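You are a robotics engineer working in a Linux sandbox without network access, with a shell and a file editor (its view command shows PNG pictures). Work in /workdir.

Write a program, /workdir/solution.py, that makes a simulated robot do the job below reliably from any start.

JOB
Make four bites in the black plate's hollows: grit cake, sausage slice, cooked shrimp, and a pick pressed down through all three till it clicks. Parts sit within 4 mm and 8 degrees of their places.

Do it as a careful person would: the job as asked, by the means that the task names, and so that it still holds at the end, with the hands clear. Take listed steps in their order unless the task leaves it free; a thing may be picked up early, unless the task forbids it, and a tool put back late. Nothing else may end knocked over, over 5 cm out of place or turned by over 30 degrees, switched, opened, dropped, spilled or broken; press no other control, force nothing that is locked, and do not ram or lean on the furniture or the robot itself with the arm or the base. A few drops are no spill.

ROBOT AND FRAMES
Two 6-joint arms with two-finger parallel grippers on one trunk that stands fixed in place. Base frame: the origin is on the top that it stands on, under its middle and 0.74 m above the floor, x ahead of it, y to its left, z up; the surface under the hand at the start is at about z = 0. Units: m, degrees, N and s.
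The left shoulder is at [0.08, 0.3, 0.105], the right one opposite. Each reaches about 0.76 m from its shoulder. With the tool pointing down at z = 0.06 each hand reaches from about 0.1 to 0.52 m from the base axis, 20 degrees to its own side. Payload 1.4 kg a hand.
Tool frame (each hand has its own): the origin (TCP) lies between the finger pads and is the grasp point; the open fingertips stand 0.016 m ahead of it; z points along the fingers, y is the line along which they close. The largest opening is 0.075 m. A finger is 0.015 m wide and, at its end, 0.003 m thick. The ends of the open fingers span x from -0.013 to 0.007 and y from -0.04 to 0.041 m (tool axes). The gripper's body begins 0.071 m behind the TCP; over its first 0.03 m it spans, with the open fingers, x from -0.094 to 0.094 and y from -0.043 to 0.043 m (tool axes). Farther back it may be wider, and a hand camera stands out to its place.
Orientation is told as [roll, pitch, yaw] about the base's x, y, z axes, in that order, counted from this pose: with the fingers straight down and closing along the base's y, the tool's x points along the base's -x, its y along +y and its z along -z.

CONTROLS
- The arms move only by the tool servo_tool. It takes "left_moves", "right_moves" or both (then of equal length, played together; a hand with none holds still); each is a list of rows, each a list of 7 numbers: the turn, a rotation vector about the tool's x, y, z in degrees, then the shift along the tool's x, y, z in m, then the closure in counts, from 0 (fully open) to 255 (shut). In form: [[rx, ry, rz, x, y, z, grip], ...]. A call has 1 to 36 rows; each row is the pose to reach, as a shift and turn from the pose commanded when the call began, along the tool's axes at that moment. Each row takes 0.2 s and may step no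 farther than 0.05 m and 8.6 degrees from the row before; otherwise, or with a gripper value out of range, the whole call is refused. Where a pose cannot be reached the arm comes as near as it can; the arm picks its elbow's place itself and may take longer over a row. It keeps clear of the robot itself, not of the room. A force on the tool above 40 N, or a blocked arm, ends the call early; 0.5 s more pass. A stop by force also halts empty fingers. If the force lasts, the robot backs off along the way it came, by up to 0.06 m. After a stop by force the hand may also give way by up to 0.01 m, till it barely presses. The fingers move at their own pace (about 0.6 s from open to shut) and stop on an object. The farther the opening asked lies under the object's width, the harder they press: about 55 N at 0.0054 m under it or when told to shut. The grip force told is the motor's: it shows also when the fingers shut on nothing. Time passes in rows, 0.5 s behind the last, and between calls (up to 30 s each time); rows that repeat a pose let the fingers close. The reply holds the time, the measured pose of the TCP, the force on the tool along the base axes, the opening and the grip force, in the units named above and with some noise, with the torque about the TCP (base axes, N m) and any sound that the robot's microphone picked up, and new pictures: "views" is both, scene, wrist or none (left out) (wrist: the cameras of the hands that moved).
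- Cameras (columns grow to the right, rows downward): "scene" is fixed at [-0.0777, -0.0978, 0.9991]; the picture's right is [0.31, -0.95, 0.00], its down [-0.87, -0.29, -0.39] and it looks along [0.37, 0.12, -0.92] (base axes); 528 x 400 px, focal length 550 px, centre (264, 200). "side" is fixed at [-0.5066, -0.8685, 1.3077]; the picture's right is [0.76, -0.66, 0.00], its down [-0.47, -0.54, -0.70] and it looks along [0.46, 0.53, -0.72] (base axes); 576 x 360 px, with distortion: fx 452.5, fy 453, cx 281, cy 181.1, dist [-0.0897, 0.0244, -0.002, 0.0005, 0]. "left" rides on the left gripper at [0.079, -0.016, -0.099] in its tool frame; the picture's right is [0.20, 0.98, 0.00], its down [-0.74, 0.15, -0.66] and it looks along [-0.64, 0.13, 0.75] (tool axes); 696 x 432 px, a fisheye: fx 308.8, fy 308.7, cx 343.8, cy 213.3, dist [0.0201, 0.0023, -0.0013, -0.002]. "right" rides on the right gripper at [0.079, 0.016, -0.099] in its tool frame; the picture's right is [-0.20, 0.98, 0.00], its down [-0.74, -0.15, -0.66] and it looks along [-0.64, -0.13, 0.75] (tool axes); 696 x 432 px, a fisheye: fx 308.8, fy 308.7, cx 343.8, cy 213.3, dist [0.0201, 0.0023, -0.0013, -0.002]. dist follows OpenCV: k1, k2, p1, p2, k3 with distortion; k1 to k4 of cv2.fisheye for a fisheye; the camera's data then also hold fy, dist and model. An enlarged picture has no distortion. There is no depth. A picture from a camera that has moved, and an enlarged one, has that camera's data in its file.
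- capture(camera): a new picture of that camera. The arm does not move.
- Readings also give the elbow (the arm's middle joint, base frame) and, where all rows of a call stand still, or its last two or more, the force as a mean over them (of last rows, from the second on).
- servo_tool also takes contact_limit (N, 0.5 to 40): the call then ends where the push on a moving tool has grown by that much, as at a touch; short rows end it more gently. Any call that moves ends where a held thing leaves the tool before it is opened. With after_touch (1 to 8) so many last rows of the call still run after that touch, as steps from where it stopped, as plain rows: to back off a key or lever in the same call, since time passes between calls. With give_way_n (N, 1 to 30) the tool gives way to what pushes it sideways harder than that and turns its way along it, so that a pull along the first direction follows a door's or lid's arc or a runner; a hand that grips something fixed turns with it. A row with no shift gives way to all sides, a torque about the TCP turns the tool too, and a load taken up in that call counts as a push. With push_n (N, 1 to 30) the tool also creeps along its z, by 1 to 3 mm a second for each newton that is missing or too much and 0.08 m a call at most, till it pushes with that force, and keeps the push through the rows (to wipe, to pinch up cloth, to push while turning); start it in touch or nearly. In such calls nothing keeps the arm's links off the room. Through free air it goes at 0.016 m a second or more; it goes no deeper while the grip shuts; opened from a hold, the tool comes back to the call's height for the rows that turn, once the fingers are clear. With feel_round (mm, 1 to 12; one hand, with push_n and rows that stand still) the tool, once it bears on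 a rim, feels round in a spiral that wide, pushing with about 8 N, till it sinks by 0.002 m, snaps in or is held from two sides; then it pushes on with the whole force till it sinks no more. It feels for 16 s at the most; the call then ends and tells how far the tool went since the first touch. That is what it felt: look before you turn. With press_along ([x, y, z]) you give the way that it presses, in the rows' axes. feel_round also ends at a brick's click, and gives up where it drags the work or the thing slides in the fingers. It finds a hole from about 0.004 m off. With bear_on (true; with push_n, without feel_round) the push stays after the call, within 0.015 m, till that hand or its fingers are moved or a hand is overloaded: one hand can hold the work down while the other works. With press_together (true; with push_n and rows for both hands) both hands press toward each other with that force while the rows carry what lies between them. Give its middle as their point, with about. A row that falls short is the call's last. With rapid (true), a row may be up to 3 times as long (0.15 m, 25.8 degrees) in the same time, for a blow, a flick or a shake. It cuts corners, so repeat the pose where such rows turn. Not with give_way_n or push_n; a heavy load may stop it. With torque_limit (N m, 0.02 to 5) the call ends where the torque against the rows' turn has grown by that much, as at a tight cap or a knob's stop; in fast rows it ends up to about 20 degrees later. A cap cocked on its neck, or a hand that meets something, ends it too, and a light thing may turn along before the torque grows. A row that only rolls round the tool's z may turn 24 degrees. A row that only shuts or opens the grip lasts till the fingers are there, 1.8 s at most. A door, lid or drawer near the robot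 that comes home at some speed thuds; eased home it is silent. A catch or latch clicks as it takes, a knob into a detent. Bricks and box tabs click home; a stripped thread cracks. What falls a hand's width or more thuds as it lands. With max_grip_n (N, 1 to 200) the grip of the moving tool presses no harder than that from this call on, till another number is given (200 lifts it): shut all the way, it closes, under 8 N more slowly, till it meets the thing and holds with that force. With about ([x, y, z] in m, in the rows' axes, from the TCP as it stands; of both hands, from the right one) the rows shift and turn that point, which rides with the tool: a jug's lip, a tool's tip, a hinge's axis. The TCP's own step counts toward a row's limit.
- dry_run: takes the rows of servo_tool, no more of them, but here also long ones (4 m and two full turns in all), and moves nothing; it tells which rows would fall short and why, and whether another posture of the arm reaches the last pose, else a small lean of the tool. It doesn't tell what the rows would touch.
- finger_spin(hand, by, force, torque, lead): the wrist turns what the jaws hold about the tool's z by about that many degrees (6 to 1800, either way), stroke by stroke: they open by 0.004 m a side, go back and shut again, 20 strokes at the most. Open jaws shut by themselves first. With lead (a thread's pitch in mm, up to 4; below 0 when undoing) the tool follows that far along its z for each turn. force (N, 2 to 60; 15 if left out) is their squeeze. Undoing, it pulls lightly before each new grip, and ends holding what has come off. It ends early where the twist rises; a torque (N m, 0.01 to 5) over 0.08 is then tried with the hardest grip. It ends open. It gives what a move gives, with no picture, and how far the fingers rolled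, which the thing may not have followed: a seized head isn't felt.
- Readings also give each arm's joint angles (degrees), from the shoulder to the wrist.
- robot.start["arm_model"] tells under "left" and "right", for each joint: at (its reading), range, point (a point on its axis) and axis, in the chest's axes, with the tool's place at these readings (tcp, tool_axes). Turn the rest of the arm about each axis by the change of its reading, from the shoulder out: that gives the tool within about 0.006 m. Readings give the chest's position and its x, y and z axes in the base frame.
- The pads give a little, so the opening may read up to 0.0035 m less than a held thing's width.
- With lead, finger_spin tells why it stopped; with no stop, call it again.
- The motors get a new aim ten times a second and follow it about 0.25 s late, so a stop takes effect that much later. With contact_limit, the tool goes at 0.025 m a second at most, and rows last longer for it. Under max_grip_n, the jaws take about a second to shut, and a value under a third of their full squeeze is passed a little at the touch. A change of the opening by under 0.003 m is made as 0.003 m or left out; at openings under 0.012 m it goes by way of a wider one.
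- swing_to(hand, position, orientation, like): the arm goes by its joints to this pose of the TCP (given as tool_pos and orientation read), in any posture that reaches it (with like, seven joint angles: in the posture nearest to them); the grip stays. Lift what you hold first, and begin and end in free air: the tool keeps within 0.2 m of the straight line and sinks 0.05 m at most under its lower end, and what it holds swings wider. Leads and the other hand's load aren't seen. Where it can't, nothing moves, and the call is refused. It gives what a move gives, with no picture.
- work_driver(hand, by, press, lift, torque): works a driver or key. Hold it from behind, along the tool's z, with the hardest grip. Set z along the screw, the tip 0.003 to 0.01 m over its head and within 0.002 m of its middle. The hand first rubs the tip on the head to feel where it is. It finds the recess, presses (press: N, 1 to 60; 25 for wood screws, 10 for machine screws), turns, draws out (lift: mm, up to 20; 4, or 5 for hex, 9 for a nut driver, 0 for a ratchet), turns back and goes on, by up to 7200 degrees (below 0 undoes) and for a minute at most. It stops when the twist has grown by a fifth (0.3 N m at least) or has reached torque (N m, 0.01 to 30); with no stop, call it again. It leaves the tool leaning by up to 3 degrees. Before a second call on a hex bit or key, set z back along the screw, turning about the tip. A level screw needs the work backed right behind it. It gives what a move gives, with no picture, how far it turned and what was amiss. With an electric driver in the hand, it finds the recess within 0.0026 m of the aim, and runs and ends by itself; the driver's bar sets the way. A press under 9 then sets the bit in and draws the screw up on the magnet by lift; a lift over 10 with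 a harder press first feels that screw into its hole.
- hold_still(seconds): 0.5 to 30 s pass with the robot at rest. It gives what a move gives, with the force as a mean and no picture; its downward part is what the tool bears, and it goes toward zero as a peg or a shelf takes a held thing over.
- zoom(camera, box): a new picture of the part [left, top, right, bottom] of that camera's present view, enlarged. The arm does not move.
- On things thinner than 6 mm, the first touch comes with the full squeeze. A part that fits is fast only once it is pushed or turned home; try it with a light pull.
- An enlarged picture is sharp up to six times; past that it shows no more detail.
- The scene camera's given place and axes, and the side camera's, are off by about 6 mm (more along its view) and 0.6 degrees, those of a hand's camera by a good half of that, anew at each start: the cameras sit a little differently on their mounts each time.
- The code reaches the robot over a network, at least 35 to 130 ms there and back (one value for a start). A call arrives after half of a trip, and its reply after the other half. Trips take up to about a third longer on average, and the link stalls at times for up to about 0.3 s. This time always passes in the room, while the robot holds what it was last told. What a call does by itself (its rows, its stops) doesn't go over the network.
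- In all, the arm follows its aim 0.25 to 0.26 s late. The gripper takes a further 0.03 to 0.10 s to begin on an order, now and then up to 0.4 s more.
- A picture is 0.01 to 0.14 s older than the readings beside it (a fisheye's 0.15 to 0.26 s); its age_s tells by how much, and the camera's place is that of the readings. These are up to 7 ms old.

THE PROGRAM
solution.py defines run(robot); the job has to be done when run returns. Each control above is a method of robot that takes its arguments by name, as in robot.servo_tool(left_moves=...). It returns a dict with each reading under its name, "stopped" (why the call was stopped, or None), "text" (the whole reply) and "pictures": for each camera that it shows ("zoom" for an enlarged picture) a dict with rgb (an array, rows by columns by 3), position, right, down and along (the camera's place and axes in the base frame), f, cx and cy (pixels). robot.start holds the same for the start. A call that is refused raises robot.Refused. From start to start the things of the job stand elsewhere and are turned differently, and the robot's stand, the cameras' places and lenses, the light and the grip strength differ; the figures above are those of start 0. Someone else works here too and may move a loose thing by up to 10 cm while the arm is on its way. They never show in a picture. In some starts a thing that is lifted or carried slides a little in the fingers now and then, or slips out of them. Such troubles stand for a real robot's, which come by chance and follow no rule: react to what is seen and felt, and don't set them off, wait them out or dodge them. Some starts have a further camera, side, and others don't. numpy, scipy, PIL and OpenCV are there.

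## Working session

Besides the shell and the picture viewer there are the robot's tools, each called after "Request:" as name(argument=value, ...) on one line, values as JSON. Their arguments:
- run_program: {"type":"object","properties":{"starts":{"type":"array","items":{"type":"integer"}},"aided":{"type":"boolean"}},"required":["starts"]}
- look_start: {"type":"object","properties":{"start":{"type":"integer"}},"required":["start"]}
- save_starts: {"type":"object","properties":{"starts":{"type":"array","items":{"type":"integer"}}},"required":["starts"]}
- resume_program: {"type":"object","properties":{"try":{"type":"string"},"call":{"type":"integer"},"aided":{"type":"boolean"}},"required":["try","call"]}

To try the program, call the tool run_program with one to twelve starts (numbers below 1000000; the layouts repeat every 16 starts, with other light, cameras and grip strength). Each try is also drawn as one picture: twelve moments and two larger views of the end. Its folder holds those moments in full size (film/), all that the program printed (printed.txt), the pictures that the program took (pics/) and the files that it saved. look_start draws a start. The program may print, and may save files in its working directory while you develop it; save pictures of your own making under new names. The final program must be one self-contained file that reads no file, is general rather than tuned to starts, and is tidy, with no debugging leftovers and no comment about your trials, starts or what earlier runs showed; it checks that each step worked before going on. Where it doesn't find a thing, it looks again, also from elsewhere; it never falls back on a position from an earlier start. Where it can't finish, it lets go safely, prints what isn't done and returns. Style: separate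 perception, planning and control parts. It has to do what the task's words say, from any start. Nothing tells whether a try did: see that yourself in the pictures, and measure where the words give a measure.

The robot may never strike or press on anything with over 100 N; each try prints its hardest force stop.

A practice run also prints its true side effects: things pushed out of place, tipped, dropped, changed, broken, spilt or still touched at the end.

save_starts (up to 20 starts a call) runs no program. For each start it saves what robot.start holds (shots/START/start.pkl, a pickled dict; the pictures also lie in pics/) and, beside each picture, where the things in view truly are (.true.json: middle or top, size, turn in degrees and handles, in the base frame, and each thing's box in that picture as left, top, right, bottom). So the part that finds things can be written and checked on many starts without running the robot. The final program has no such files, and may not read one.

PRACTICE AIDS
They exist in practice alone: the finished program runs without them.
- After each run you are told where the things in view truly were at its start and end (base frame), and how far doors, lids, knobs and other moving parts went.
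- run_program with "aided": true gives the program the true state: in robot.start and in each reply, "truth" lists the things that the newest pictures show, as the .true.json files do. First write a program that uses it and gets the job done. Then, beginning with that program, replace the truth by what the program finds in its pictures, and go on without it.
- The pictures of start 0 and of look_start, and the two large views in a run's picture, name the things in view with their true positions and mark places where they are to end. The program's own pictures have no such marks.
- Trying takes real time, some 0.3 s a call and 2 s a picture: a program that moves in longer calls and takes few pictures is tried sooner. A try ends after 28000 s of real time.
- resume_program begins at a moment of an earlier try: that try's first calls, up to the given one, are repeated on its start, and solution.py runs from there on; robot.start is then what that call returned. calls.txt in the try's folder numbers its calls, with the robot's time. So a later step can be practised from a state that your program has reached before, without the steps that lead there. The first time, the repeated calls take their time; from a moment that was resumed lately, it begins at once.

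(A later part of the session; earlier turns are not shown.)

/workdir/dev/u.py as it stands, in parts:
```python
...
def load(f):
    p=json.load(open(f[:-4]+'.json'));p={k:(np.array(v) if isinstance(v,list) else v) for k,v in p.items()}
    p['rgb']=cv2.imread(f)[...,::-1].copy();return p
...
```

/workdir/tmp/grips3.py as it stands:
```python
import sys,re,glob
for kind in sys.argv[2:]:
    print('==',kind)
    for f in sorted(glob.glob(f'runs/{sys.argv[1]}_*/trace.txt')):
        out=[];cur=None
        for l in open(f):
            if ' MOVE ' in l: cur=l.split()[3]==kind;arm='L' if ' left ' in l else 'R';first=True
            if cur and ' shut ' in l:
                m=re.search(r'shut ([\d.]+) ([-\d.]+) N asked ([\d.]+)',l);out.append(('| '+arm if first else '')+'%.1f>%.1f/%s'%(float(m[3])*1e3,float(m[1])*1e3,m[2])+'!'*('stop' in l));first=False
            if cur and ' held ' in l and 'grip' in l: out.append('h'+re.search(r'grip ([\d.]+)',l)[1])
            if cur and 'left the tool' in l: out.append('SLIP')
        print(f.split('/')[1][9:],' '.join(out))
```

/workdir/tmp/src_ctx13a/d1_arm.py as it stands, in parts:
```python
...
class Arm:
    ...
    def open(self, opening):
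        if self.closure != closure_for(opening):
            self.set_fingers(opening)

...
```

```bash
cd /workdir && python - <<'E'
import pickle,numpy as np
R=pickle.load(open('runs/058_start20/R.pkl','rb'))
print(list(R))
for i in range(36):
    print(i,' '.join('%+.1f/%.1f%s'%((R[m][i][1])*1e3,R[m][i][2],'!' if R[m][i][3] else ' ') for m in R))
E
ls runs/058_start20/film; head -c 600 runs/058_start20/calls.txt; tail -n 5 runs/058_start20/calls.txt | cut -c1-400
```

```text
['shut1+2', 'shut1+5', 'shut1+8', 'd2.4 l1', 'd2.4 l1.5', 'd2.4 l5', 'd2.4 l200', 'W-2 l1+5', 'W-1.2 l3+8', 'W-.6 l200', 'shut2+1.5']
0 -1.2/2.9  -1.5/3.1  -1.8/4.6  -1.2/2.6  -1.2/0.1  -2.2/0.0  -1.2/0.0  -2.2/0.0  -1.2/0.1  -0.1/0.0  -4.9/2.7 
1 -4.6/2.1  -4.1/1.8  -4.1/1.4  -2.0/0.0  -1.0/0.0  -2.0/0.1  -1.0/0.1  -3.7/0.6  -1.6/0.0  -0.6/0.2  -5.0/3.6 
2 -3.1/2.7  -3.2/6.1  -1.8/2.0  -1.4/1.1  -1.4/0.7  -1.1/1.4  -1.0/0.3  -1.6/2.4  -1.3/2.0  -0.3/0.1  -3.7/5.8 
3 -3.0/3.4  -1.5/1.2  -2.9/3.9  -0.9/0.0  -0.9/0.1  -0.9/0.2  -0.9/0.1  -1.9/1.3! -1.5/1.0  -0.5/0.0  -2.2/2.4 
4 -3.2/5.5  -3.2/5.7  -3.2/5.9  -1.9/1.4  -1.9/1.5  -1.5/1.3  -0.3/0.2  -2.0/2.0  -0.9/0.2  -0.9/0.5  -1.6/2.1 
5 -1.2/1.3  -1.2/1.1  -1.2/0.8  -1.9/2.0  -1.5/1.6  -2.1/2.4  -1.0/0.4  -1.7/1.8  -2.6/5.4  -0.6/0.7  -2.0/3.1 
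6 -1.4/2.0  -1.0/1.9  -1.7/3.2  -2.0/4.3  -1.6/2.6  -1.2/1.8  -0.9/1.3  -1.6/2.4  -1.1/2.0! -2.1/4.7  -1.5/3.0 
7 -1.0/2.5  -1.4/3.2  -1.0/2.7  -1.0/1.4  -1.4/3.0  -1.7/4.0  -0.3/0.8  -1.7/4.4  -1.4/3.4! -2.0/5.5  -1.4/3.5 
8 -1.7/4.4  -1.4/3.2  -1.7/4.7  -1.4/2.1  -1.7/3.7  -1.4/2.3  -1.0/1.8  -1.4/2.9  -1.7/3.3  -0.2/0.7  -1.6/4.4 
9 -1.4/3.7  -1.0/2.2  -0.7/1.3  -1.4/2.8  -0.9/1.2  -1.3/2.7  -0.9/2.2  -1.3/3.2  -1.9/6.4  -0.9/1.8  -1.3/2.6 
10 -1.6/4.1  -1.9/4.5  -0.7/1.4  -0.6/0.0  -1.6/0.0  -1.6/0.0  -0.6/0.1  -2.6/0.0  -1.6/0.0  -0.6/0.0  -4.3/2.9 
11 -4.7/4.7  -4.3/2.6  -4.7/3.5  -2.6/0.1  -1.6/0.1  -0.6/0.2  -1.6/0.0  -1.6/0.1  -0.6/0.1  -0.6/0.1  -4.0/2.5 
12 -4.7/3.1  -3.3/1.2  -4.0/1.8  -0.9/0.1  -0.9/0.1  -1.9/0.1  -0.9/0.1  -1.9/0.0  -1.9/0.0  -0.9/0.0  -4.7/3.8 
13 -4.7/4.5  -4.3/3.2  -4.0/1.8  -0.8/0.1  -1.8/0.0  -1.8/0.0  -0.8/0.1  -3.5/1.6  -1.5/0.1  -0.5/0.0  -4.9/5.5 
14 -3.5/1.5  -4.2/2.4  -3.9/1.9  -1.8/0.1  -1.8/0.0  -1.8/0.0  -0.8/0.1  -1.8/0.0  -0.8/0.0  -0.8/0.1  -4.9/5.4 
15 -4.2/3.1  -4.6/3.8  -4.1/2.0  -2.1/0.1  -2.1/0.0  -2.1/0.1  -1.1/0.1  -2.1/0.1  -2.1/0.0  -1.1/0.1  -3.8/1.7 
16 -4.0/2.7  -1.8/0.1  -3.5/5.7  -1.5/0.4  -1.5/0.1  -1.5/0.0  -1.5/0.0  -2.1/1.5  -1.6/2.6  -0.5/0.6  -1.9/4.0 
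17 -1.1/2.6  -1.1/1.2  -1.4/3.2  -1.1/1.9  -0.7/1.3  -1.4/2.8  -1.1/2.2  -1.4/2.6  -1.0/1.4  -0.6/1.3  -2.0/5.1 
18 -1.3/3.9  -1.7/4.0  -1.3/2.4  -1.7/3.9  -1.0/2.1  -1.7/3.9  -0.3/1.0  -1.7/4.2  -1.3/2.4  -0.3/0.7  -1.7/3.4 
19 -1.0/2.3  -1.0/1.3  -1.3/2.9  -1.0/1.3  -1.3/3.5  -0.6/0.0  -1.7/0.1  -3.4/0.8  -2.3/0.0  -0.3/0.0  -4.0/1.7 
20 -4.4/3.5  -4.7/4.3  -4.6/5.3  -2.6/0.0  -1.6/0.0  -1.6/0.1  -0.5/0.1  -1.6/0.2  -1.6/0.1  -0.5/0.2  -4.3/2.9 
21 -4.6/5.0  -4.6/4.7  -3.9/3.2  -2.2/0.1  -2.2/0.1  -1.2/0.1  -1.2/0.1  -2.2/0.1  -1.2/0.1  -1.2/0.1  -4.3/4.3 
22 -3.3/1.2  -4.6/5.0  -3.9/2.8  -2.2/0.1  -1.2/0.1  -2.2/0.1  -1.2/0.0  -2.2/0.1  -1.2/0.1  -1.2/0.0  -4.3/4.2 
23 -3.9/3.1  -4.2/3.8  -4.5/4.8  -0.4/0.0  -2.5/0.0  -1.5/0.1  -0.4/0.1  -3.2/1.2  -1.5/0.1  -0.4/0.1  -4.5/5.4 
24 -3.8/2.9  -3.8/1.9  -3.5/1.3  -1.5/0.0  -1.5/0.0  -2.5/0.0  -0.4/0.0  -1.5/0.1  -2.5/0.0  -0.4/0.0  -4.5/5.6 
25 -3.5/1.2  -3.8/2.0  -4.1/4.6  -2.0/0.2  -2.0/0.2  -2.0/0.0  -1.4/0.1  -2.0/0.0  -2.0/0.1  -0.3/0.0  -4.4/4.6 
26 -3.6/3.4  -4.0/3.6  -2.0/0.8  -0.9/0.1  -2.0/0.5  -0.9/0.2  -0.9/0.1  -2.0/0.1  -0.9/0.1  -0.9/0.0  -2.6/1.7 
27 -1.2/1.5  -1.5/3.2  -1.4/1.8  -1.1/1.4  -1.4/3.1  -1.4/2.0  -1.1/1.6  -1.3/2.7  -1.3/1.8  -0.3/0.1  -1.7/2.9 
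28 -1.3/2.1  -1.7/3.3  -1.2/2.5  -0.9/1.5  -0.9/1.7  -1.2/2.2  -0.8/2.0  -1.5/3.0  -1.1/2.2! -0.8/0.8  -1.8/5.8 
29 -1.5/3.3  -1.8/4.1  -1.1/2.6  -1.5/3.3  -1.8/4.7  -1.1/3.1  -1.1/1.7  -1.4/3.1  -1.7/4.0  -0.4/1.2  -1.0/2.6 
30 -1.4/3.6  -1.7/4.7  -1.0/2.8  -1.0/2.0  -1.4/3.3  -1.0/2.3  -0.7/1.4  -1.0/2.8  -1.4/4.0  -0.4/0.5  -1.7/4.8 
31 -0.4/0.3  -1.0/2.5  -0.7/1.9  -1.4/2.9  -1.7/3.7  -1.7/5.0  -0.7/1.0  -1.7/4.6  -1.0/3.1! -0.4/0.3  -1.4/4.2 
32 -1.0/2.5  -1.5/4.0  -1.8/4.8  -0.5/1.2  -0.5/0.5  -1.1/2.5  -0.8/1.8  -0.8/0.8  -2.2/7.5  -0.1/0.5  -1.5/3.6 
33 -1.1/2.1  -0.8/2.1  -1.5/2.5  -0.8/0.0  -1.8/0.1  +1.2/0.1  -0.8/0.1  -1.8/0.0  -1.8/0.0  -0.8/0.0  -3.9/5.1 
34 -4.2/4.8  -4.5/6.6  -3.9/3.3  -1.8/0.1  -0.8/0.0  +1.2/0.0  -0.8/0.1  -1.8/0.0  -1.8/0.0  -0.8/0.2  -3.5/2.3 
35 -3.9/3.5  -3.5/1.9  -4.2/5.9  -2.2/0.0  -2.2/0.2  -2.2/0.1  -1.1/0.2  -2.2/0.0  -1.1/0.0  -0.1/0.0  -2.8/1.2 
00_607s.png
01_675s.png
02_749s.png
03_831s.png
04_921s.png
05_1022s.png
06_1077s.png
07_1194s.png
08_1324s.png
09_1468s.png
10_1628s.png
11_1774s.png
1 0.8 s swing_to
2 6.5 s servo_tool
3 7.3 s swing_to
4 13.2 s servo_tool
5 13.3 s capture
6 15.4 s zoom
7 15.5 s zoom
8 15.6 s zoom
9 15.6 s zoom
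10 15.7 s zoom
11 15.8 s zoom
12 15.9 s zoom
13 15.9 s zoom
14 16.0 s zoom
15 16.1 s zoom
16 16.1 s zoom
17 16.2 s zoom
18 16.3 s zoom
19 16.4 s zoom
20 16.5 s zoom
21 16.7 s zoom
22 17.8 s dry_run
23 23.8 s servo_tool
24 23.8 s zoom
25 23.9 s dry_run
26 27.6 s servo_tool
27 27.7 s zoom
28 27.8 s dry_run
29 32.3 s servo_tool
30 32.4 s zoom
31 32.4 s dry_run
32 35.0 s servo_tool
33 35.0 s zoom
34 35.1 s dry_run
35 38.6 s servo_tool
36 38.7 s zoom
37 31398 1770.2 s servo_tool
1399 1771.1 s servo_tool
1400 1771.9 s servo_tool
1401 1773.2 s servo_tool
1402 1774.2 s servo_tool
```

View /workdir/runs/058_start20/film.png

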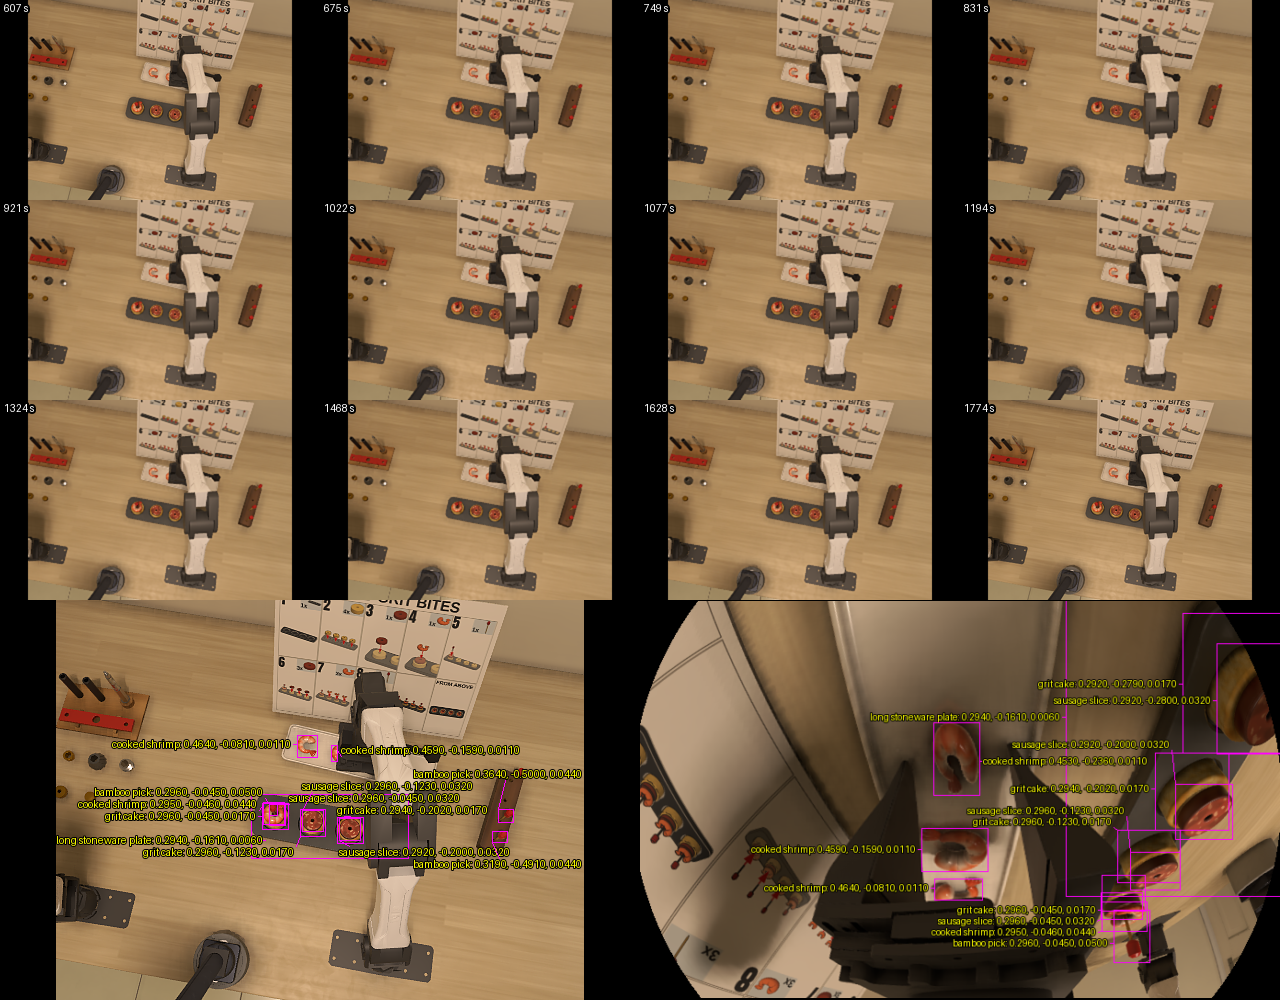

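```bash
cd /workdir && python - <<'E'
import pickle,numpy as np
R=pickle.load(open('runs/058_start20/R.pkl','rb'))
for m in R:
    print(m,' '.join('%.1f:%.1f(%.1f)'%((r[0]-r[1])*1e3+r[2]/10,r[2],r[4]) for r in R[m]))
E
for s in 12 22 25; do grep -n -B3 -A1 -E 'shut 0.040[0-9] 0.[01] N asked 0.040' runs/056_start$s/trace.txt | head -12; done
```

```text
shut1+2 4.1:2.9(1.3) 7.0:2.1(1.6) 6.1:2.7(1.5) 5.7:3.4(1.5) 5.7:5.5(1.6) 2.8:1.3(1.4) 3.9:2.0(1.3) 3.7:2.5(1.3) 3.5:4.4(1.4) 3.8:3.7(1.4) 3.8:4.1(1.3) 7.0:4.7(1.8) 6.8:3.1(1.5) 6.7:4.5(1.6) 5.9:1.5(1.5) 6.7:3.1(1.5) 6.7:2.7(1.6) 3.7:2.6(1.5) 3.8:3.9(1.3) 3.6:2.3(1.3) 6.9:3.5(1.6) 6.9:5.0(1.5) 5.9:1.2(1.4) 6.7:3.1(1.5) 6.7:2.9(1.5) 5.9:1.2(1.5) 5.7:3.4(1.5) 3.8:1.5(1.4) 3.9:2.1(1.4) 4.1:3.3(1.4) 3.8:3.6(1.3) 2.8:0.3(1.4) 3.7:2.5(1.3) 2.9:2.1(1.3) 6.6:4.8(1.5) 5.9:3.5(1.5)
shut1+5 6.8:3.1(1.5) 10.0:1.8(1.8) 9.4:6.1(2.1) 6.9:1.2(1.6) 8.4:5.7(1.4) 5.8:1.1(1.5) 7.0:1.9(1.5) 6.5:3.2(1.6) 6.8:3.2(1.5) 6.0:2.2(1.4) 6.9:4.5(1.5) 10.1:2.6(1.8) 8.9:1.2(1.7) 9.8:3.2(1.8) 9.7:2.4(1.7) 9.6:3.8(1.7) 6.8:0.1(1.6) 5.9:1.2(1.6) 6.9:4.0(1.5) 5.9:1.3(1.5) 9.6:4.3(1.8) 9.7:4.7(1.7) 9.7:5.0(1.9) 9.6:3.8(1.7) 9.0:1.9(1.7) 9.7:2.0(1.7) 9.6:3.6(1.7) 6.7:3.2(1.6) 6.8:3.3(1.6) 6.8:4.1(1.6) 6.9:4.7(1.5) 6.6:2.5(1.8) 6.5:4.0(1.5) 6.0:2.1(1.4) 10.2:6.6(2.3) 9.0:1.9(1.8)
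shut1+8 10.0:4.6(1.8) 12.0:1.4(1.7) 9.7:2.0(1.8) 11.6:3.9(2.0) 11.4:5.9(1.9) 8.9:0.8(1.7) 9.9:3.2(1.7) 8.8:2.7(1.6) 10.0:4.7(1.7) 9.0:1.3(1.7) 9.0:1.4(1.7) 13.0:3.5(1.9) 11.8:1.8(2.0) 12.8:1.8(2.0) 12.1:1.9(1.9) 12.8:2.0(2.0) 12.2:5.7(2.3) 9.8:3.2(1.8) 9.0:2.4(1.7) 9.8:2.9(1.8) 12.7:5.3(2.0) 12.5:3.2(1.9) 12.8:2.8(1.9) 12.7:4.8(1.9) 12.0:1.3(2.0) 12.8:4.6(1.9) 10.0:0.8(1.7) 10.0:1.8(1.8) 8.8:2.5(1.6) 9.8:2.6(1.7) 9.4:2.8(1.7) 8.7:1.9(1.6) 9.7:4.8(1.7) 9.8:2.5(1.8) 11.9:3.3(1.7) 12.5:5.9(2.5)
d2.4 l1 3.7:2.6(1.1) 4.1:0.0(1.2) 3.8:1.1(1.2) 2.8:0.0(1.1) 3.9:1.4(1.2) 3.9:2.0(1.2) 3.8:4.3(1.1) 3.1:1.4(1.1) 4.0:2.1(1.2) 4.1:2.8(1.2) 2.1:0.0(1.2) 4.1:0.1(1.2) 3.0:0.1(1.1) 3.0:0.1(1.1) 4.0:0.1(1.2) 4.1:0.1(1.1) 4.1:0.4(1.1) 2.9:1.9(1.2) 3.8:3.9(1.2) 2.8:1.3(1.1) 3.8:0.0(1.2) 4.0:0.1(1.2) 4.0:0.1(1.2) 3.0:0.0(1.2) 3.1:0.0(1.1) 3.7:0.2(1.1) 3.0:0.1(1.1) 3.8:1.4(1.2) 2.8:1.5(1.1) 3.7:3.3(1.2) 2.9:2.0(1.1) 4.1:2.9(1.1) 2.9:1.2(1.2) 2.4:0.0(1.7) 4.1:0.1(1.7) 4.1:0.0(1.1)
d2.4 l1.5 3.1:0.1(1.2) 3.1:0.0(1.1) 3.8:0.7(1.2) 2.8:0.1(1.2) 4.0:1.5(1.1) 4.0:1.6(1.1) 4.1:2.6(1.2) 3.7:3.0(1.2) 3.8:3.7(1.2) 3.8:1.2(1.1) 3.7:0.0(1.2) 3.1:0.1(1.1) 3.0:0.1(1.2) 4.0:0.0(1.1) 4.0:0.0(1.1) 4.1:0.0(1.2) 4.1:0.1(1.2) 2.8:1.3(1.2) 3.6:2.1(1.2) 3.8:3.5(1.2) 3.8:0.0(1.1) 4.0:0.1(1.2) 3.0:0.1(1.1) 4.1:0.0(1.1) 4.1:0.0(1.1) 3.7:0.2(1.2) 4.1:0.5(1.2) 3.7:3.1(1.1) 3.3:1.7(1.2) 3.5:4.7(1.1) 3.7:3.3(1.2) 3.8:3.7(1.2) 2.9:0.5(1.2) 4.1:0.1(1.7) 3.1:0.0(1.1) 4.1:0.2(1.2)
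d2.4 l5 4.1:0.0(1.1) 4.1:0.1(1.2) 3.9:1.4(1.1) 2.8:0.2(1.2) 3.8:1.3(1.2) 4.0:2.4(1.2) 3.9:1.8(1.1) 3.8:4.0(1.1) 4.0:2.3(1.1) 3.7:2.7(1.1) 3.7:0.0(1.1) 3.1:0.2(1.2) 4.0:0.1(1.1) 4.0:0.0(1.2) 3.0:0.0(1.4) 4.1:0.1(1.1) 3.1:0.0(1.1) 3.7:2.8(1.2) 3.8:3.9(1.2) 2.3:0.0(1.7) 3.8:0.1(1.2) 3.0:0.1(1.1) 4.0:0.1(1.2) 4.1:0.1(1.2) 4.1:0.0(1.2) 3.7:0.0(1.1) 3.0:0.2(1.1) 2.9:2.0(1.2) 3.6:2.2(1.1) 3.7:3.1(1.1) 2.9:2.3(1.2) 3.5:5.0(1.1) 3.9:2.5(1.1) 1.1:0.1(1.7) 1.1:0.0(1.6) 4.1:0.1(1.2)
d2.4 l200 3.1:0.0(1.1) 3.1:0.1(1.2) 2.8:0.3(1.2) 2.8:0.1(1.2) 3.0:0.2(1.2) 3.0:0.4(1.1) 2.8:1.3(1.2) 2.8:0.8(1.1) 2.9:1.8(1.4) 2.9:2.2(1.2) 2.7:0.1(1.1) 3.1:0.0(1.1) 3.0:0.1(1.2) 3.0:0.1(1.2) 3.0:0.1(1.1) 3.1:0.1(1.2) 3.1:0.0(1.2) 2.9:2.2(1.2) 2.8:1.0(1.1) 3.1:0.1(1.1) 2.7:0.1(1.1) 3.0:0.1(1.2) 3.0:0.0(1.1) 3.0:0.1(1.1) 3.0:0.0(1.2) 3.1:0.1(1.2) 3.0:0.1(1.1) 2.9:1.6(1.1) 2.9:2.0(1.1) 2.9:1.7(1.1) 2.8:1.4(1.1) 3.2:1.0(1.1) 2.9:1.8(1.2) 3.1:0.1(1.1) 3.1:0.1(1.2) 3.0:0.2(1.1)
W-2 l1+5 7.2:0.0(1.3) 9.0:0.6(1.9) 7.0:2.4(1.4) 6.9:1.3(1.2) 6.6:2.0(1.4) 7.0:1.8(1.5) 7.0:2.4(1.4) 6.5:4.4(1.1) 6.8:2.9(1.4) 6.5:3.2(1.4) 6.8:0.0(1.3) 6.1:0.1(1.4) 6.8:0.0(1.1) 9.0:1.6(1.4) 7.1:0.0(1.4) 7.2:0.1(1.3) 7.0:1.5(1.2) 6.7:2.6(1.2) 6.6:4.2(1.2) 9.0:0.8(1.3) 6.8:0.2(1.4) 7.1:0.1(1.1) 7.1:0.1(1.4) 8.6:1.2(1.6) 6.8:0.1(1.4) 6.8:0.0(1.4) 7.2:0.1(1.3) 6.7:2.7(1.4) 6.8:3.0(1.4) 6.8:3.1(1.3) 6.7:2.8(1.5) 6.6:4.6(1.3) 6.2:0.8(1.3) 6.8:0.0(1.3) 7.1:0.0(1.3) 6.8:0.0(1.3)
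W-1.2 l3+8 8.9:0.1(1.6) 9.1:0.0(1.3) 10.1:2.0(1.6) 9.9:1.0(1.5) 8.8:0.2(1.4) 11.7:5.4(1.4) 9.0:2.0(1.3) 9.9:3.4(1.4) 9.5:3.3(1.5) 11.1:6.4(1.6) 9.9:0.0(1.5) 8.9:0.1(1.4) 9.8:0.0(1.7) 9.9:0.1(1.6) 9.2:0.0(1.4) 10.2:0.0(1.5) 9.8:2.6(1.5) 8.6:1.4(1.4) 9.7:2.4(1.6) 9.8:0.0(1.5) 9.9:0.1(1.6) 10.2:0.1(1.5) 9.2:0.1(1.6) 9.2:0.1(1.4) 9.9:0.0(1.6) 9.8:0.1(1.6) 9.1:0.1(1.5) 10.0:1.8(1.6) 10.0:2.2(1.5) 9.9:4.0(1.5) 9.6:4.0(1.5) 9.4:3.1(1.4) 11.4:7.5(1.5) 9.8:0.0(1.5) 9.8:0.0(1.5) 9.8:0.0(1.5)
W-.6 l200 9.8:0.0(1.3) 9.8:0.2(1.3) 9.9:0.1(1.1) 10.9:0.0(1.4) 10.0:0.5(1.4) 10.0:0.7(1.2) 12.7:4.7(1.5) 13.0:5.5(1.6) 10.6:0.7(1.3) 11.1:1.8(1.4) 9.9:0.0(1.3) 10.9:0.1(1.3) 10.9:0.0(1.3) 9.9:0.0(1.1) 10.9:0.1(1.4) 11.3:0.1(1.4) 10.3:0.6(5.9) 10.9:1.3(1.3) 10.3:0.7(5.9) 9.9:0.0(1.4) 10.8:0.2(1.4) 11.2:0.1(1.3) 11.2:0.0(1.4) 11.2:0.1(1.4) 10.8:0.0(1.2) 10.2:0.0(1.2) 11.2:0.0(1.3) 10.2:0.1(1.4) 11.0:0.8(1.4) 10.0:1.2(1.3) 11.0:0.5(1.3) 11.3:0.3(6.0) 9.8:0.5(5.9) 10.9:0.0(1.3) 9.9:0.2(1.3) 9.8:0.0(1.4)
shut2+1.5 7.1:2.7(1.5) 6.8:3.6(1.6) 6.1:5.8(1.9) 3.9:2.4(1.3) 2.9:2.1(1.3) 3.7:3.1(1.4) 3.7:3.0(1.4) 3.8:3.5(1.3) 3.5:4.4(1.4) 3.7:2.6(1.4) 6.1:2.9(1.5) 5.8:2.5(1.4) 7.2:3.8(1.5) 7.0:5.5(1.6) 6.6:5.4(1.6) 6.0:1.7(1.5) 3.8:4.0(1.4) 3.9:5.1(1.4) 3.7:3.4(1.4) 5.9:1.7(1.5) 5.8:2.9(1.5) 6.5:4.3(1.6) 6.5:4.2(1.6) 6.6:5.4(1.6) 6.7:5.6(1.6) 6.6:4.6(1.6) 3.9:1.7(1.4) 3.7:2.9(1.3) 3.6:5.8(1.3) 2.6:2.6(1.4) 3.9:4.8(1.3) 3.5:4.2(1.3) 3.8:3.6(1.4) 5.6:5.1(1.9) 6.0:2.3(1.4) 3.8:1.2(1.3)
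365-623 842   settle [-1.3 0.2 -0.6 0.0 0.3 -0.2] calls 1
366-625 846   settle [0.3 0.3 -0.7 -0.2 0.1 -0.2] calls 2
367-627 848   shut 0.0426 0.1 N asked 0.0427 
368:629 850   shut 0.0404 0.1 N asked 0.0402 
369-632 854   shut 0.0421 0.1 N asked 0.0424 
370-634 856   shut 0.0391 0.1 N asked 0.0397 
371-637 859   shut 0.0411 0.1 N asked 0.0411 
372-639 862   shut 0.0381 0.1 N asked 0.0387 
373:642 865   shut 0.0400 0.1 N asked 0.0401 
374-644 867   shut 0.0370 0.2 N asked 0.0376 
249-492 654   settle [-0.6 0.2 -1.0 0.3 0.3 0.1] calls 1
250-493 656   settle [-0.1 0.0 -0.5 0.2 0.3 -0.0] calls 1
251-495 659   shut 0.0429 0.1 N asked 0.0427 
252:497 661   shut 0.0406 0.1 N asked 0.0405 
253-500 665   shut 0.0426 0.1 N asked 0.0426 
254-502 667   shut 0.0396 0.1 N asked 0.0402 
255-505 670   shut 0.0416 0.1 N asked 0.0416 
256-507 672   shut 0.0386 0.0 N asked 0.0392 
257:510 676   shut 0.0406 0.1 N asked 0.0406 
258-512 678   shut 0.0366 1.0 N asked 0.0382 
173-317 410   settle [0.3 -0.1 -2.0 0.1 0.2 -0.1] calls 2
174-318 412   settle [-0.3 0.3 0.6 0.0 0.0 0.1] calls 1
175-320 414   shut 0.0430 0.1 N asked 0.0427 
176:322 416   shut 0.0408 0.1 N asked 0.0406 
177-325 420   shut 0.0430 0.1 N asked 0.0428 
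178-327 422   shut 0.0389 0.1 N asked 0.0406 
179:330 425   shut 0.0408 0.0 N asked 0.0409 
180-332 427   shut 0.0370 0.7 N asked 0.0384 
```

```bash
cd /workdir && cat > solution.py <<'E'
import numpy as np,pickle
def run(robot):
    arm='right'
    C=lambda o:int(np.clip(round((0.075-o)/0.075*255),0,255))
    def go(cs,z=None,**k):
        r=robot.servo_tool(**{arm+'_moves':[[0,0,0,0,0,0 if z is None else z[i],c] for i,c in enumerate(cs)]},**k)
        go.dt=r['clock']-getattr(go,'t',0);go.o=r[arm+'_opening'];go.f=r[arm+'_grasp_force'];go.t=r['clock'];go.s='!' if r['stopped'] else ''
    W=0.0406;rng=np.random.default_rng(0);out=[];n=0
    for i in range(150):
        S=W+rng.uniform(0.0008,0.0022)
        go([C(S+0.006)]*2,max_grip_n=200)
        go([C(S)]*2,max_grip_n=200);o=go.o;f=go.f;s=go.s
        c=C(o-0.0024);go([c]*2,max_grip_n=200);t='%.1f%s%s>%.1f/%.1f%s'%(o*1e3,'*' if f>0.4 else '',s,go.o*1e3,go.f,go.s);m=go.o
        go([c]*6,max_grip_n=200)
        if abs(go.o-m)>0.0004 or go.s: t+='~%.1f/%.1f%s'%(go.o*1e3,go.f,go.s)
        out.append(t)
        if go.f<0.3 and go.o<W-0.0008: out.append('DENT');W-=0.0043;n+=1
        if n==2: break
    print(' '.join(out))
    go([C(0.05)],max_grip_n=200)
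E
```

```text
(no output)
```

Request:
resume_program(try="048_start20", call=378)

```text
start 20: the program ran to its end; ended at 1355 s after 601 calls; force stops 0; side effects: none; picture: runs/059_start20/film.png
truly, at the start (base frame, m): long stoneware plate middle [0.293, -0.161, 0.006], turned -91.0 degrees; grit cake middle [0.462, 0.164, 0.01], turned 90.0 degrees; sausage slice middle [0.093, 0.03, 0.005], turned 29.0 degrees; cooked shrimp middle [0.463, -0.081, 0.011], turned -85.0 degrees; grit cake middle [0.079, -0.107, 0.01], turned -98.0 degrees; sausage slice middle [0.336, 0.057, 0.005], turned 68.0 degrees; cooked shrimp middle [0.458, -0.159, 0.011], turned 5.0 degrees; grit cake middle [0.607, 0.098, 0.01], turned 66.0 degrees; sausage slice middle [0.256, -0.571, 0.005], turned 0.0 degrees; cooked shrimp middle [0.451, -0.235, 0.011], turned 120.0 degrees; grit cake middle [0.34, 0.175, 0.01], turned -27.0 degrees; sausage slice middle [0.615, -0.477, 0.005], turned 44.0 degrees; cooked shrimp middle [0.444, -0.313, 0.011], turned -165.0 degrees; bamboo pick middle [0.319, -0.491, 0.044], turned -101.0 degrees; bamboo pick middle [0.364, -0.5, 0.044], turned -101.0 degrees; bamboo pick middle [0.409, -0.509, 0.044], turned -101.0 degrees
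truly, at the end (base frame, m): long stoneware plate middle [0.294, -0.161, 0.006], turned -91.0 degrees; grit cake middle [0.296, -0.045, 0.017], turned 58.0 degrees; sausage slice middle [0.292, -0.2, 0.032], turned 89.0 degrees; cooked shrimp middle [0.463, -0.081, 0.011], turned -85.0 degrees; grit cake middle [0.292, -0.279, 0.017], turned -110.0 degrees; sausage slice middle [0.296, -0.045, 0.032], turned 61.0 degrees; cooked shrimp middle [0.458, -0.159, 0.011], turned 5.0 degrees; grit cake middle [0.294, -0.202, 0.017], turned 52.0 degrees; sausage slice middle [0.292, -0.28, 0.032], turned 68.0 degrees; cooked shrimp middle [0.451, -0.237, 0.011], turned 124.0 degrees; grit cake middle [0.296, -0.123, 0.017], turned -68.0 degrees; sausage slice middle [0.296, -0.123, 0.032], turned 45.0 degrees; cooked shrimp middle [0.295, -0.046, 0.044], turned 27.0 degrees; bamboo pick middle [0.319, -0.491, 0.044], turned -101.0 degrees; bamboo pick middle [0.364, -0.5, 0.044], turned -101.0 degrees; bamboo pick middle [0.296, -0.045, 0.05], turned -27.0 degrees
42.2>39.8/1.6!~39.4/2.1 41.5>39.1/3.6! 41.1>38.8/3.7! 41.8>39.1/2.9! 42.2>39.4/2.1 42.5>39.8/1.6 42.8>40.1/1.3 42.2>39.4/2.5 42.5>39.8/1.6 42.8>40.1/1.6 42.8>40.1/1.3 41.1>38.8/3.7! 42.8>40.1/1.2 41.1*>38.8/3.7! 42.8>40.1/1.1 42.2>39.4/2.4 42.5>39.8/2.1 41.8>39.1/2.8 42.2>39.4/2.6 42.5>39.8/1.2 41.8>39.4/2.8! 41.1>38.8/3.4! 42.8>40.1/1.2 42.2>39.4/1.8 42.5>39.8/1.9 41.8>39.1/2.9! 43.2>40.5/1.2 42.5>39.8/2.1 42.8>39.8/1.1 41.8>39.4/1.9! 42.5>39.8/2.0 41.8>39.1/2.3! 41.1>38.8/4.1! 42.8>40.1/0.6 42.2>39.4/2.2 41.5>39.1/3.1 42.2>39.4/2.9 42.5>39.8/1.8 42.8>39.8/1.2 41.8>39.4/2.5! 42.5>39.8/1.7 41.8>39.1/2.7! 42.2>39.4/2.2 41.5>39.1/3.0! 42.2>39.4/2.1 42.5>39.8/1.6 41.8>39.1/3.0 42.2>39.4/2.3! 41.5>39.1/3.0! 43.2>40.1/1.5~40.5/1.1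 42.2>39.4/1.9! 41.5>39.1/3.0! 43.2>40.5/1.0 41.1>38.8/3.3! 41.8>39.4/2.6! 41.1>38.8/3.4! 41.8>39.4/2.2! 42.2>39.4/2.1! 41.5>39.1/2.4! 41.1>38.8/4.0! 41.8>39.1/2.5 42.2>39.4/2.0 41.5>39.1/2.7! 42.2>39.4/1.7 41.5>39.1/2.6! 42.2>39.4/2.5 41.5>39.1/3.5 42.8>40.1/0.7 42.2>39.4/2.4 41.5>39.1/3.1 42.2>39.4/2.3 42.5>39.8/1.5 41.8>39.1/2.9! 42.2>39.4/2.7 42.5>39.8/1.5 41.8>39.4/2.5! 42.2>39.4/2.2 42.5>39.8/1.6 42.8>40.1/1.3 42.2>39.4/2.2 42.5>39.8/1.9 41.8>39.1/2.6! 42.2>39.4/1.8! 42.5>39.8/0.8 41.8>39.4/2.3! 42.2>39.4/2.1! 42.5>39.8/1.9 42.8>40.1/1.4 41.1>38.8/3.3! 42.8>40.1/1.3 42.8>40.1/1.4 42.2>39.4/2.3! 41.5>39.1/3.7! 43.2>40.1/0.6 42.2>39.4/2.1! 42.5>39.8/0.9 41.8>39.4/3.2 42.2>39.4/2.4! 42.5>39.8/1.2! 42.8>40.1/1.1 42.2>39.4/1.5 41.5>39.1/3.2 42.8>40.1/0.5 42.2>39.4/1.9! 41.5>39.1/3.0! 42.2>39.4/2.5 42.5>39.8/1.6 42.8>40.1/1.4 41.1>38.8/3.9! 42.8>39.8/1.7 41.8>39.4/2.4! 41.5>38.8/3.2 41.8>39.4/2.4! 41.1>38.8/3.3! 41.8>39.4/2.1! 42.2>39.4/1.9!~39.8/2.2 42.8>39.8/1.3 41.8>39.4/2.3! 42.2>39.4/1.6! 41.5>39.1/2.8! 42.2>39.4/2.4 42.5>39.8/2.0 42.8>40.1/1.1 42.2>39.4/2.1 41.5>39.1/3.1! 42.2>39.4/2.5 42.5>39.8/2.0 41.8>39.1/2.4 41.1>38.8/3.8! 41.8>39.1/2.3 42.2>39.4/1.8! 41.5>39.1/3.2! 43.2>40.5/1.7 42.2>39.4/1.7! 41.5>39.1/3.1! 42.2>39.4/2.3 42.5>39.8/1.4 42.8>40.1/2.2 42.8>40.1/1.0 42.2>39.4/2.2! 42.5>39.8/1.6 42.8>40.1/1.4 42.8>40.1/1.4 41.1>38.8/3.9! 41.8>39.4/2.5! 42.2>39.4/2.1! 41.5>39.1/3.0! 43.2>40.5/0.7 42.2>39.4/2.2! 42.5>39.8/1.3
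```

```bash
cd /workdir && python tmp/grips3.py 056 grit 2>&1 | cut -c1-520 | head -14; grep -h -A3 -E 'MOVE grit' /dev/null; for s in 20 32; do grep -n -B7 -A2 'has left the fingers' runs/056_start$s/trace.txt | cut -c1-200; done
```

```text
== grit
10 | R49.5>49.2/1.0! 50.3>50.3/0.7 47.9>48.2/2.2! h1.7 h1.9 | L49.5>49.2/1.1! 50.5>50.3/0.6 47.9>41.2/8.8! h1.5 h1.5 | L49.5>47.9/1.8! 49.9>50.0/1.0 51.1>51.1/0.0 48.7>49.0/0.7 49.8>50.8/0.1 48.4>49.0/0.9 50.1>50.4/0.9 51.4>51.4/0.1 49.0>47.8/1.7 49.7>49.9/0.9 | L49.5>48.2/1.9! 50.3>50.3/0.7 47.9>48.2/1.9 50.3>50.3/0.8 47.9>46.6/2.9 h3.2 h2.7 | L49.5>49.6/0.8 47.2>46.1/2.4! h2.2 h2.1
12 | L49.5>49.2/1.2! 50.5>50.4/0.3 48.0>48.1/2.2! h1.7 h1.7 | L49.5>49.3/1.8 51.3>51.3/0.1 48.9>48.8/1.9 50.9>51.0/0.1 48.6>47.4/2.0 49.6>49.6/1.6 51.3>50.8/0.0 48.4>47.1/1.9 49.2>48.9/0.9 50.0>50.1/0.2 47.7>47.5/1.3 | L49.5>48.4/1.6! 50.2>48.8/0.9 49.9>49.9/1.2! 51.2>51.2/1.0 52.3>52.0/0.1 49.6>48.4/1.3 49.8>49.5/0.8! 47.1>49.6/1.1 50.9>50.7/0.8 48.3>47.1/2.8! h2.6 h2.2 | L49.5>49.3/1.1! 50.5>50.4/0.9 51.4>51.4/0.4 49.0>47.7/1.8 49.6>49.9/0.6 47.5>46.4/2.5! h2.6 h2.4 | L49.5>47.9/1.5! 49.6>49.9/1.1 51.2>51.2/0.7 4
20 | L49.5>49.3/1.1 50.5>51.0/0.1 48.6>47.6/2.8 h2.6 h3.2 | L49.5>49.6/1.0 50.7>50.7/0.8 48.3>47.3/2.2! h1.4 h0.9 | R49.5>49.3/0.7! 46.9>49.3/0.9 50.2>50.3/0.6 47.9>45.9/2.7! h3.1 h2.5 | L49.5>49.6/1.2 50.9>50.7/0.3 48.3>49.6/4.5 SLIP h1.7 h2.1 | L49.5>50.7/0.3 48.3>48.6/1.2 49.9>49.6/0.6 47.2>47.6/4.6 h0.1 | L49.5>49.6/1.4 51.2>51.0/1.2 52.3>52.0/0.1 49.6>47.9/1.1 49.1>49.3/0.6 46.9>49.3/1.1 50.5>50.3/0.8 47.9>47.3/5.4! h2.3 h2.2
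22 | L49.5>49.2/1.2! 50.5>50.2/1.1 51.4>51.5/1.0 52.6>52.5/0.1 50.1>49.8/0.3 50.2>50.2/0.6 47.8>48.5/1.8 50.5>50.5/0.7 48.1>46.5/1.5! 48.2>47.2/2.0! | L49.5>47.9/2.1 h2.4 h2.1 | L49.5>49.2/1.5! 50.9>52.1/0.1 49.7>47.9/2.5 h1.8 h1.9 | L49.5>49.2/1.1! 50.5>50.5/0.8! 48.1>46.9/3.1! h2.6 h2.6 | L49.5>49.2/1.1! 50.5>50.5/0.6 48.1>48.2/1.4 49.7>49.5/1.1 50.7>50.5/0.6 48.1>46.9/2.4 h2.2 h2.0
23 | R49.5>49.2/0.8! 46.8>49.2/0.8 50.0>49.8/0.8 47.4>49.8/1.1 51.1>50.9/0.9 48.5>50.9/0.9 52.0>51.9/0.1 49.5>49.0/1.1! 50.2>50.2/0.8 47.8>46.0/1.2! 47.3>47.1/1.6! 48.9>47.3/1.0! | L49.5>49.0/0.6 46.6>46.4/0.5! 47.0>46.7/0.8 44.3>43.1/3.0! h3.1 h3.1 | L49.5>49.4/1.0! 50.5>50.5/0.7 48.1>48.5/1.5 50.2>48.5/0.8 49.4>48.3/1.1! 49.5>49.4/1.0! 50.5>50.5/0.8 48.1>46.9/2.4 h1.7 h2.3 | L49.5>48.5/1.3! 49.9>48.6/1.6! 50.4>48.6/1.0 49.7>49.8/0.9! 50.8>50.9/0.3 48.5>49.2/1.1 50.5>50.3/0.7! 47.9>46.7/2.3! h2.1 h2.4 | L49.5>50.5
24 | L49.5>49.3/0.8! 46.9>39.4/6.7! h0.9 h1.3 | L49.5>48.4/0.9! 49.4>48.0/1.5! 49.7>48.4/1.2! 49.8>49.7/0.7! 47.3>46.2/3.0! h2.5 h3.1 | L49.5>49.3/0.8 46.9>47.1/2.5! SLIP SLIP SLIP h2.4 SLIP h2.1 h1.6 | L49.5>49.3/1.5 50.9>51.3/0.1 48.9>47.7/3.5 h3.3 h3.4 | L49.5>50.4/0.0 48.0>46.6/1.3 48.0>48.0/1.5! 49.7>50.2/1.5 51.9>52.1/0.1 49.7>48.4/1.4 50.0>50.4/0.1 48.0>48.2/1.4! 49.7>50.6/0.1 48.2>47.7/1.6 49.5>49.7/0.5 47.3>46.0/2.0! h2.2 h2.1
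25 | L49.5>49.2/1.2! 50.5>50.4/0.3 48.0>46.8/3.3! h2.4 h3.0 | L49.5>48.5/1.9! 50.6>50.6/0.9 51.7>51.6/1.4 53.2>53.8/0.1 51.4>49.9/0.8 50.7>50.9/0.9 52.0>51.6/0.1 49.2>48.0/1.8 49.9>48.5/1.3! | L49.5>49.7/1.4 51.3>50.6/0.1 48.2>48.5/1.4 50.0>50.4/0.2 48.0>46.3/2.0 h2.1 h1.8 | L49.5>49.4/1.0! 50.5>50.6/0.6 48.2>46.8/1.9! 48.9>47.8/1.8! 49.7>50.9/0.2 48.5>46.8/2.3 h2.3 h2.3 | L49.5>49.2/1.0! 50.3>50.4/0.8 48.0>46.8/3.2! h2.9 h2.8
30 | L49.5>49.2/1.2 50.5>50.3/0.4 47.9>46.6/2.2! h2.6 h2.7 | R49.5>49.0/0.8 46.6>44.9/4.0! h3.7 h3.7 | L49.5>47.7/3.0! h0.6 h1.1 | L49.5>49.3/1.1! 50.6>50.5/0.9! 48.1>46.8/2.6! h3.5 h2.6
32 | L49.5>49.3/1.6! 51.0>51.8/0.5 49.4>50.0/1.2 51.4>51.1/0.3 48.7>49.7/1.1 50.9>50.8/0.8 48.4>46.8/3.2 h3.3 h3.3 | L49.5>49.0/0.7! 46.6>49.3/1.3 50.7>51.1/0.1 48.7>49.0/1.6! 50.8>50.8/0.0 48.4>47.2/2.2 h1.8 h2.2 | L49.5>49.3/1.0! 50.4>50.8/5.5 h0.0 | L49.5>49.7/1.4! 51.3>51.1/0.6 48.7>47.2/3.0 h3.0 h3.6 | L49.5>49.7/1.0! 50.8>50.8/0.9 51.9>51.8/0.6 49.4>47.9/2.5 h2.9 h3.1
35 | L49.5>49.3/1.5! 51.0>51.8/0.1 49.4>49.3/1.1! 50.5>50.4/1.0 51.6>51.5/0.9 52.5>52.4/0.1 50.0>50.4/1.2 51.8>51.5/0.8 49.1>46.8/3.0! h1.7 h1.6 | L49.5>48.4/2.2! h1.6 h2.5 | L49.5>49.6/1.2! 51.0>50.7/0.7 48.3>48.2/1.7! 50.1>51.2/0.1 48.8>48.4/1.5! 50.0>51.2/0.1 48.8>49.3/1.1 50.5>50.4/0.3 48.0>46.8/2.4! h2.6 h2.1 | L49.5>48.7/1.8! 50.6>51.0/0.6 48.6>48.2/0.7! 48.9>48.7/1.8! 50.7>51.8/0.1 49.4>49.6/1.5 51.3>51.5/0.9 52.6>52.4/0.1 50.0>49.8/1.2 51.1>50.7/0.5 48.3>48.7/1.6 | L49.5>48.4/2.1 h2.2 h1.6
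36 | R49.5>49.1/1.6! 50.9>52.1/0.1 49.7>48.1/2.9 h1.9 h2.4 | L49.5>49.4/2.4 h2.7 h3.3 | L49.5>48.3/1.7 50.2>50.2/1.2 51.6>51.3/0.6 48.9>47.0/2.8 h2.5 h2.5 | L49.5>49.4/1.1 50.6>50.5/0.3 48.1>48.1/1.3! 49.5>50.0/0.9 51.1>51.0/0.6 48.6>48.6/1.6! 50.4>50.5/0.6 48.1>48.1/1.4 49.7>50.5/0.1 48.1>46.7/2.3 h2.8 h2.8
4 | L49.5>49.0/0.7 46.6>47.3/3.2 h3.2 h3.0 | L49.5>49.0/1.1 50.2>50.3/1.1 51.5>51.3/1.1 52.5>52.4/0.1 50.0>48.6/1.2 49.9>49.6/0.5 47.2>46.2/2.6! h2.7 h2.1 | L49.5>49.3/1.1! 50.5>50.3/0.6 47.9>47.6/0.8! 48.4>49.0/0.6 46.6>46.6/1.7! 48.4>48.6/0.1 46.2>46.2/1.5! 47.9>47.9/0.1 45.5>43.9/0.9 45.0>43.9/1.4! 45.5>45.2/1.1 | R49.5>49.3/0.8 46.9>49.3/1.0 50.4>50.3/0.7 47.9>46.2/2.2! h2.1 h2.7 | L49.5>49.3/0.1 46.9>45.6/0.8 46.5>46.6/0.7 44.2>43.9/1.4! 45.4>45.2/1.1! 46.4>46.2/0.7 43.8>43.9/1.6 45.7>44.2/1.9 46.4>46.2/0.7 43
132-257 344   settle [0.1 0.9 -1.4 0.3 0.2 0.0] calls 3
133-258 346   settle [0.1 -0.6 0.5 -0.1 -0.2 -0.1] calls 1
134-260 348   shut 0.0507 0.3 N asked 0.0495 
135-262 350   shut 0.0486 1.2 N asked 0.0483 
136-265 354   shut 0.0496 0.6 N asked 0.0499 
137-267 357   shut 0.0476 4.6 N asked 0.0472 
138-269 359   held grit d(tool) [0.9 -0.4 1.1 -0.0 -0.0 0.0] sup 0.68 tilt 0.5 grip 0.1 vs true [-7.4 -1.7 35.2] tilt 0
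139:269 359 SETBACK the grit cake has left the fingers
140-274 367   measure pick [0.394 -0.500 0.005] d [-0.3 0.6 0.1 -0.0] sup 0.89 cand 1.00 vs true [-1.3 4.6 0.1] tilt 3
141-275 367   measure pick [0.349 -0.492 0.005] d [-0.2 -0.1 0.1 -0.0] sup 0.88 cand 1.00 vs true [-0.5 4.7 0.1] tilt 3
71-166 214 LEFT LOOSE grit cake 3 [-249.6 -283.0 -0.3] 
72-168 216   settle [-0.0 -0.7 -0.4 -0.3 -0.0 -0.1] calls 1
73-169 218   settle [0.3 0.6 -0.2 0.1 0.1 0.0] calls 1
74-171 220   shut 0.0493 1.0 N asked 0.0495 stop
75-172 221   take aim [-0.1 0.0 0.1 -0.1 -0.0 -0.1]
76-175 225   shut 0.0508 5.5 N asked 0.0504 
77-177 227   held grit d(tool) [0.0 0.0 0.0 0.0 0.0 0.0] sup 0.00 tilt 0.2 grip 0.0 vs true [1.2 -1.0 44.3] tilt 0
78:177 227 SETBACK the grit cake has left the fingers
79-183 238   measure pick [0.326 -0.256 0.005] d [-0.7 0.8 0.0 -0.0] sup 0.91 cand 1.00 vs true [1.8 0.4 0.0] tilt 3
80-184 238   measure pick [0.288 -0.230 0.005] d [0.1 0.6 0.0 -0.0] sup 0.89 cand 1.00 vs true [1.9 1.0 0.0] tilt 3
```

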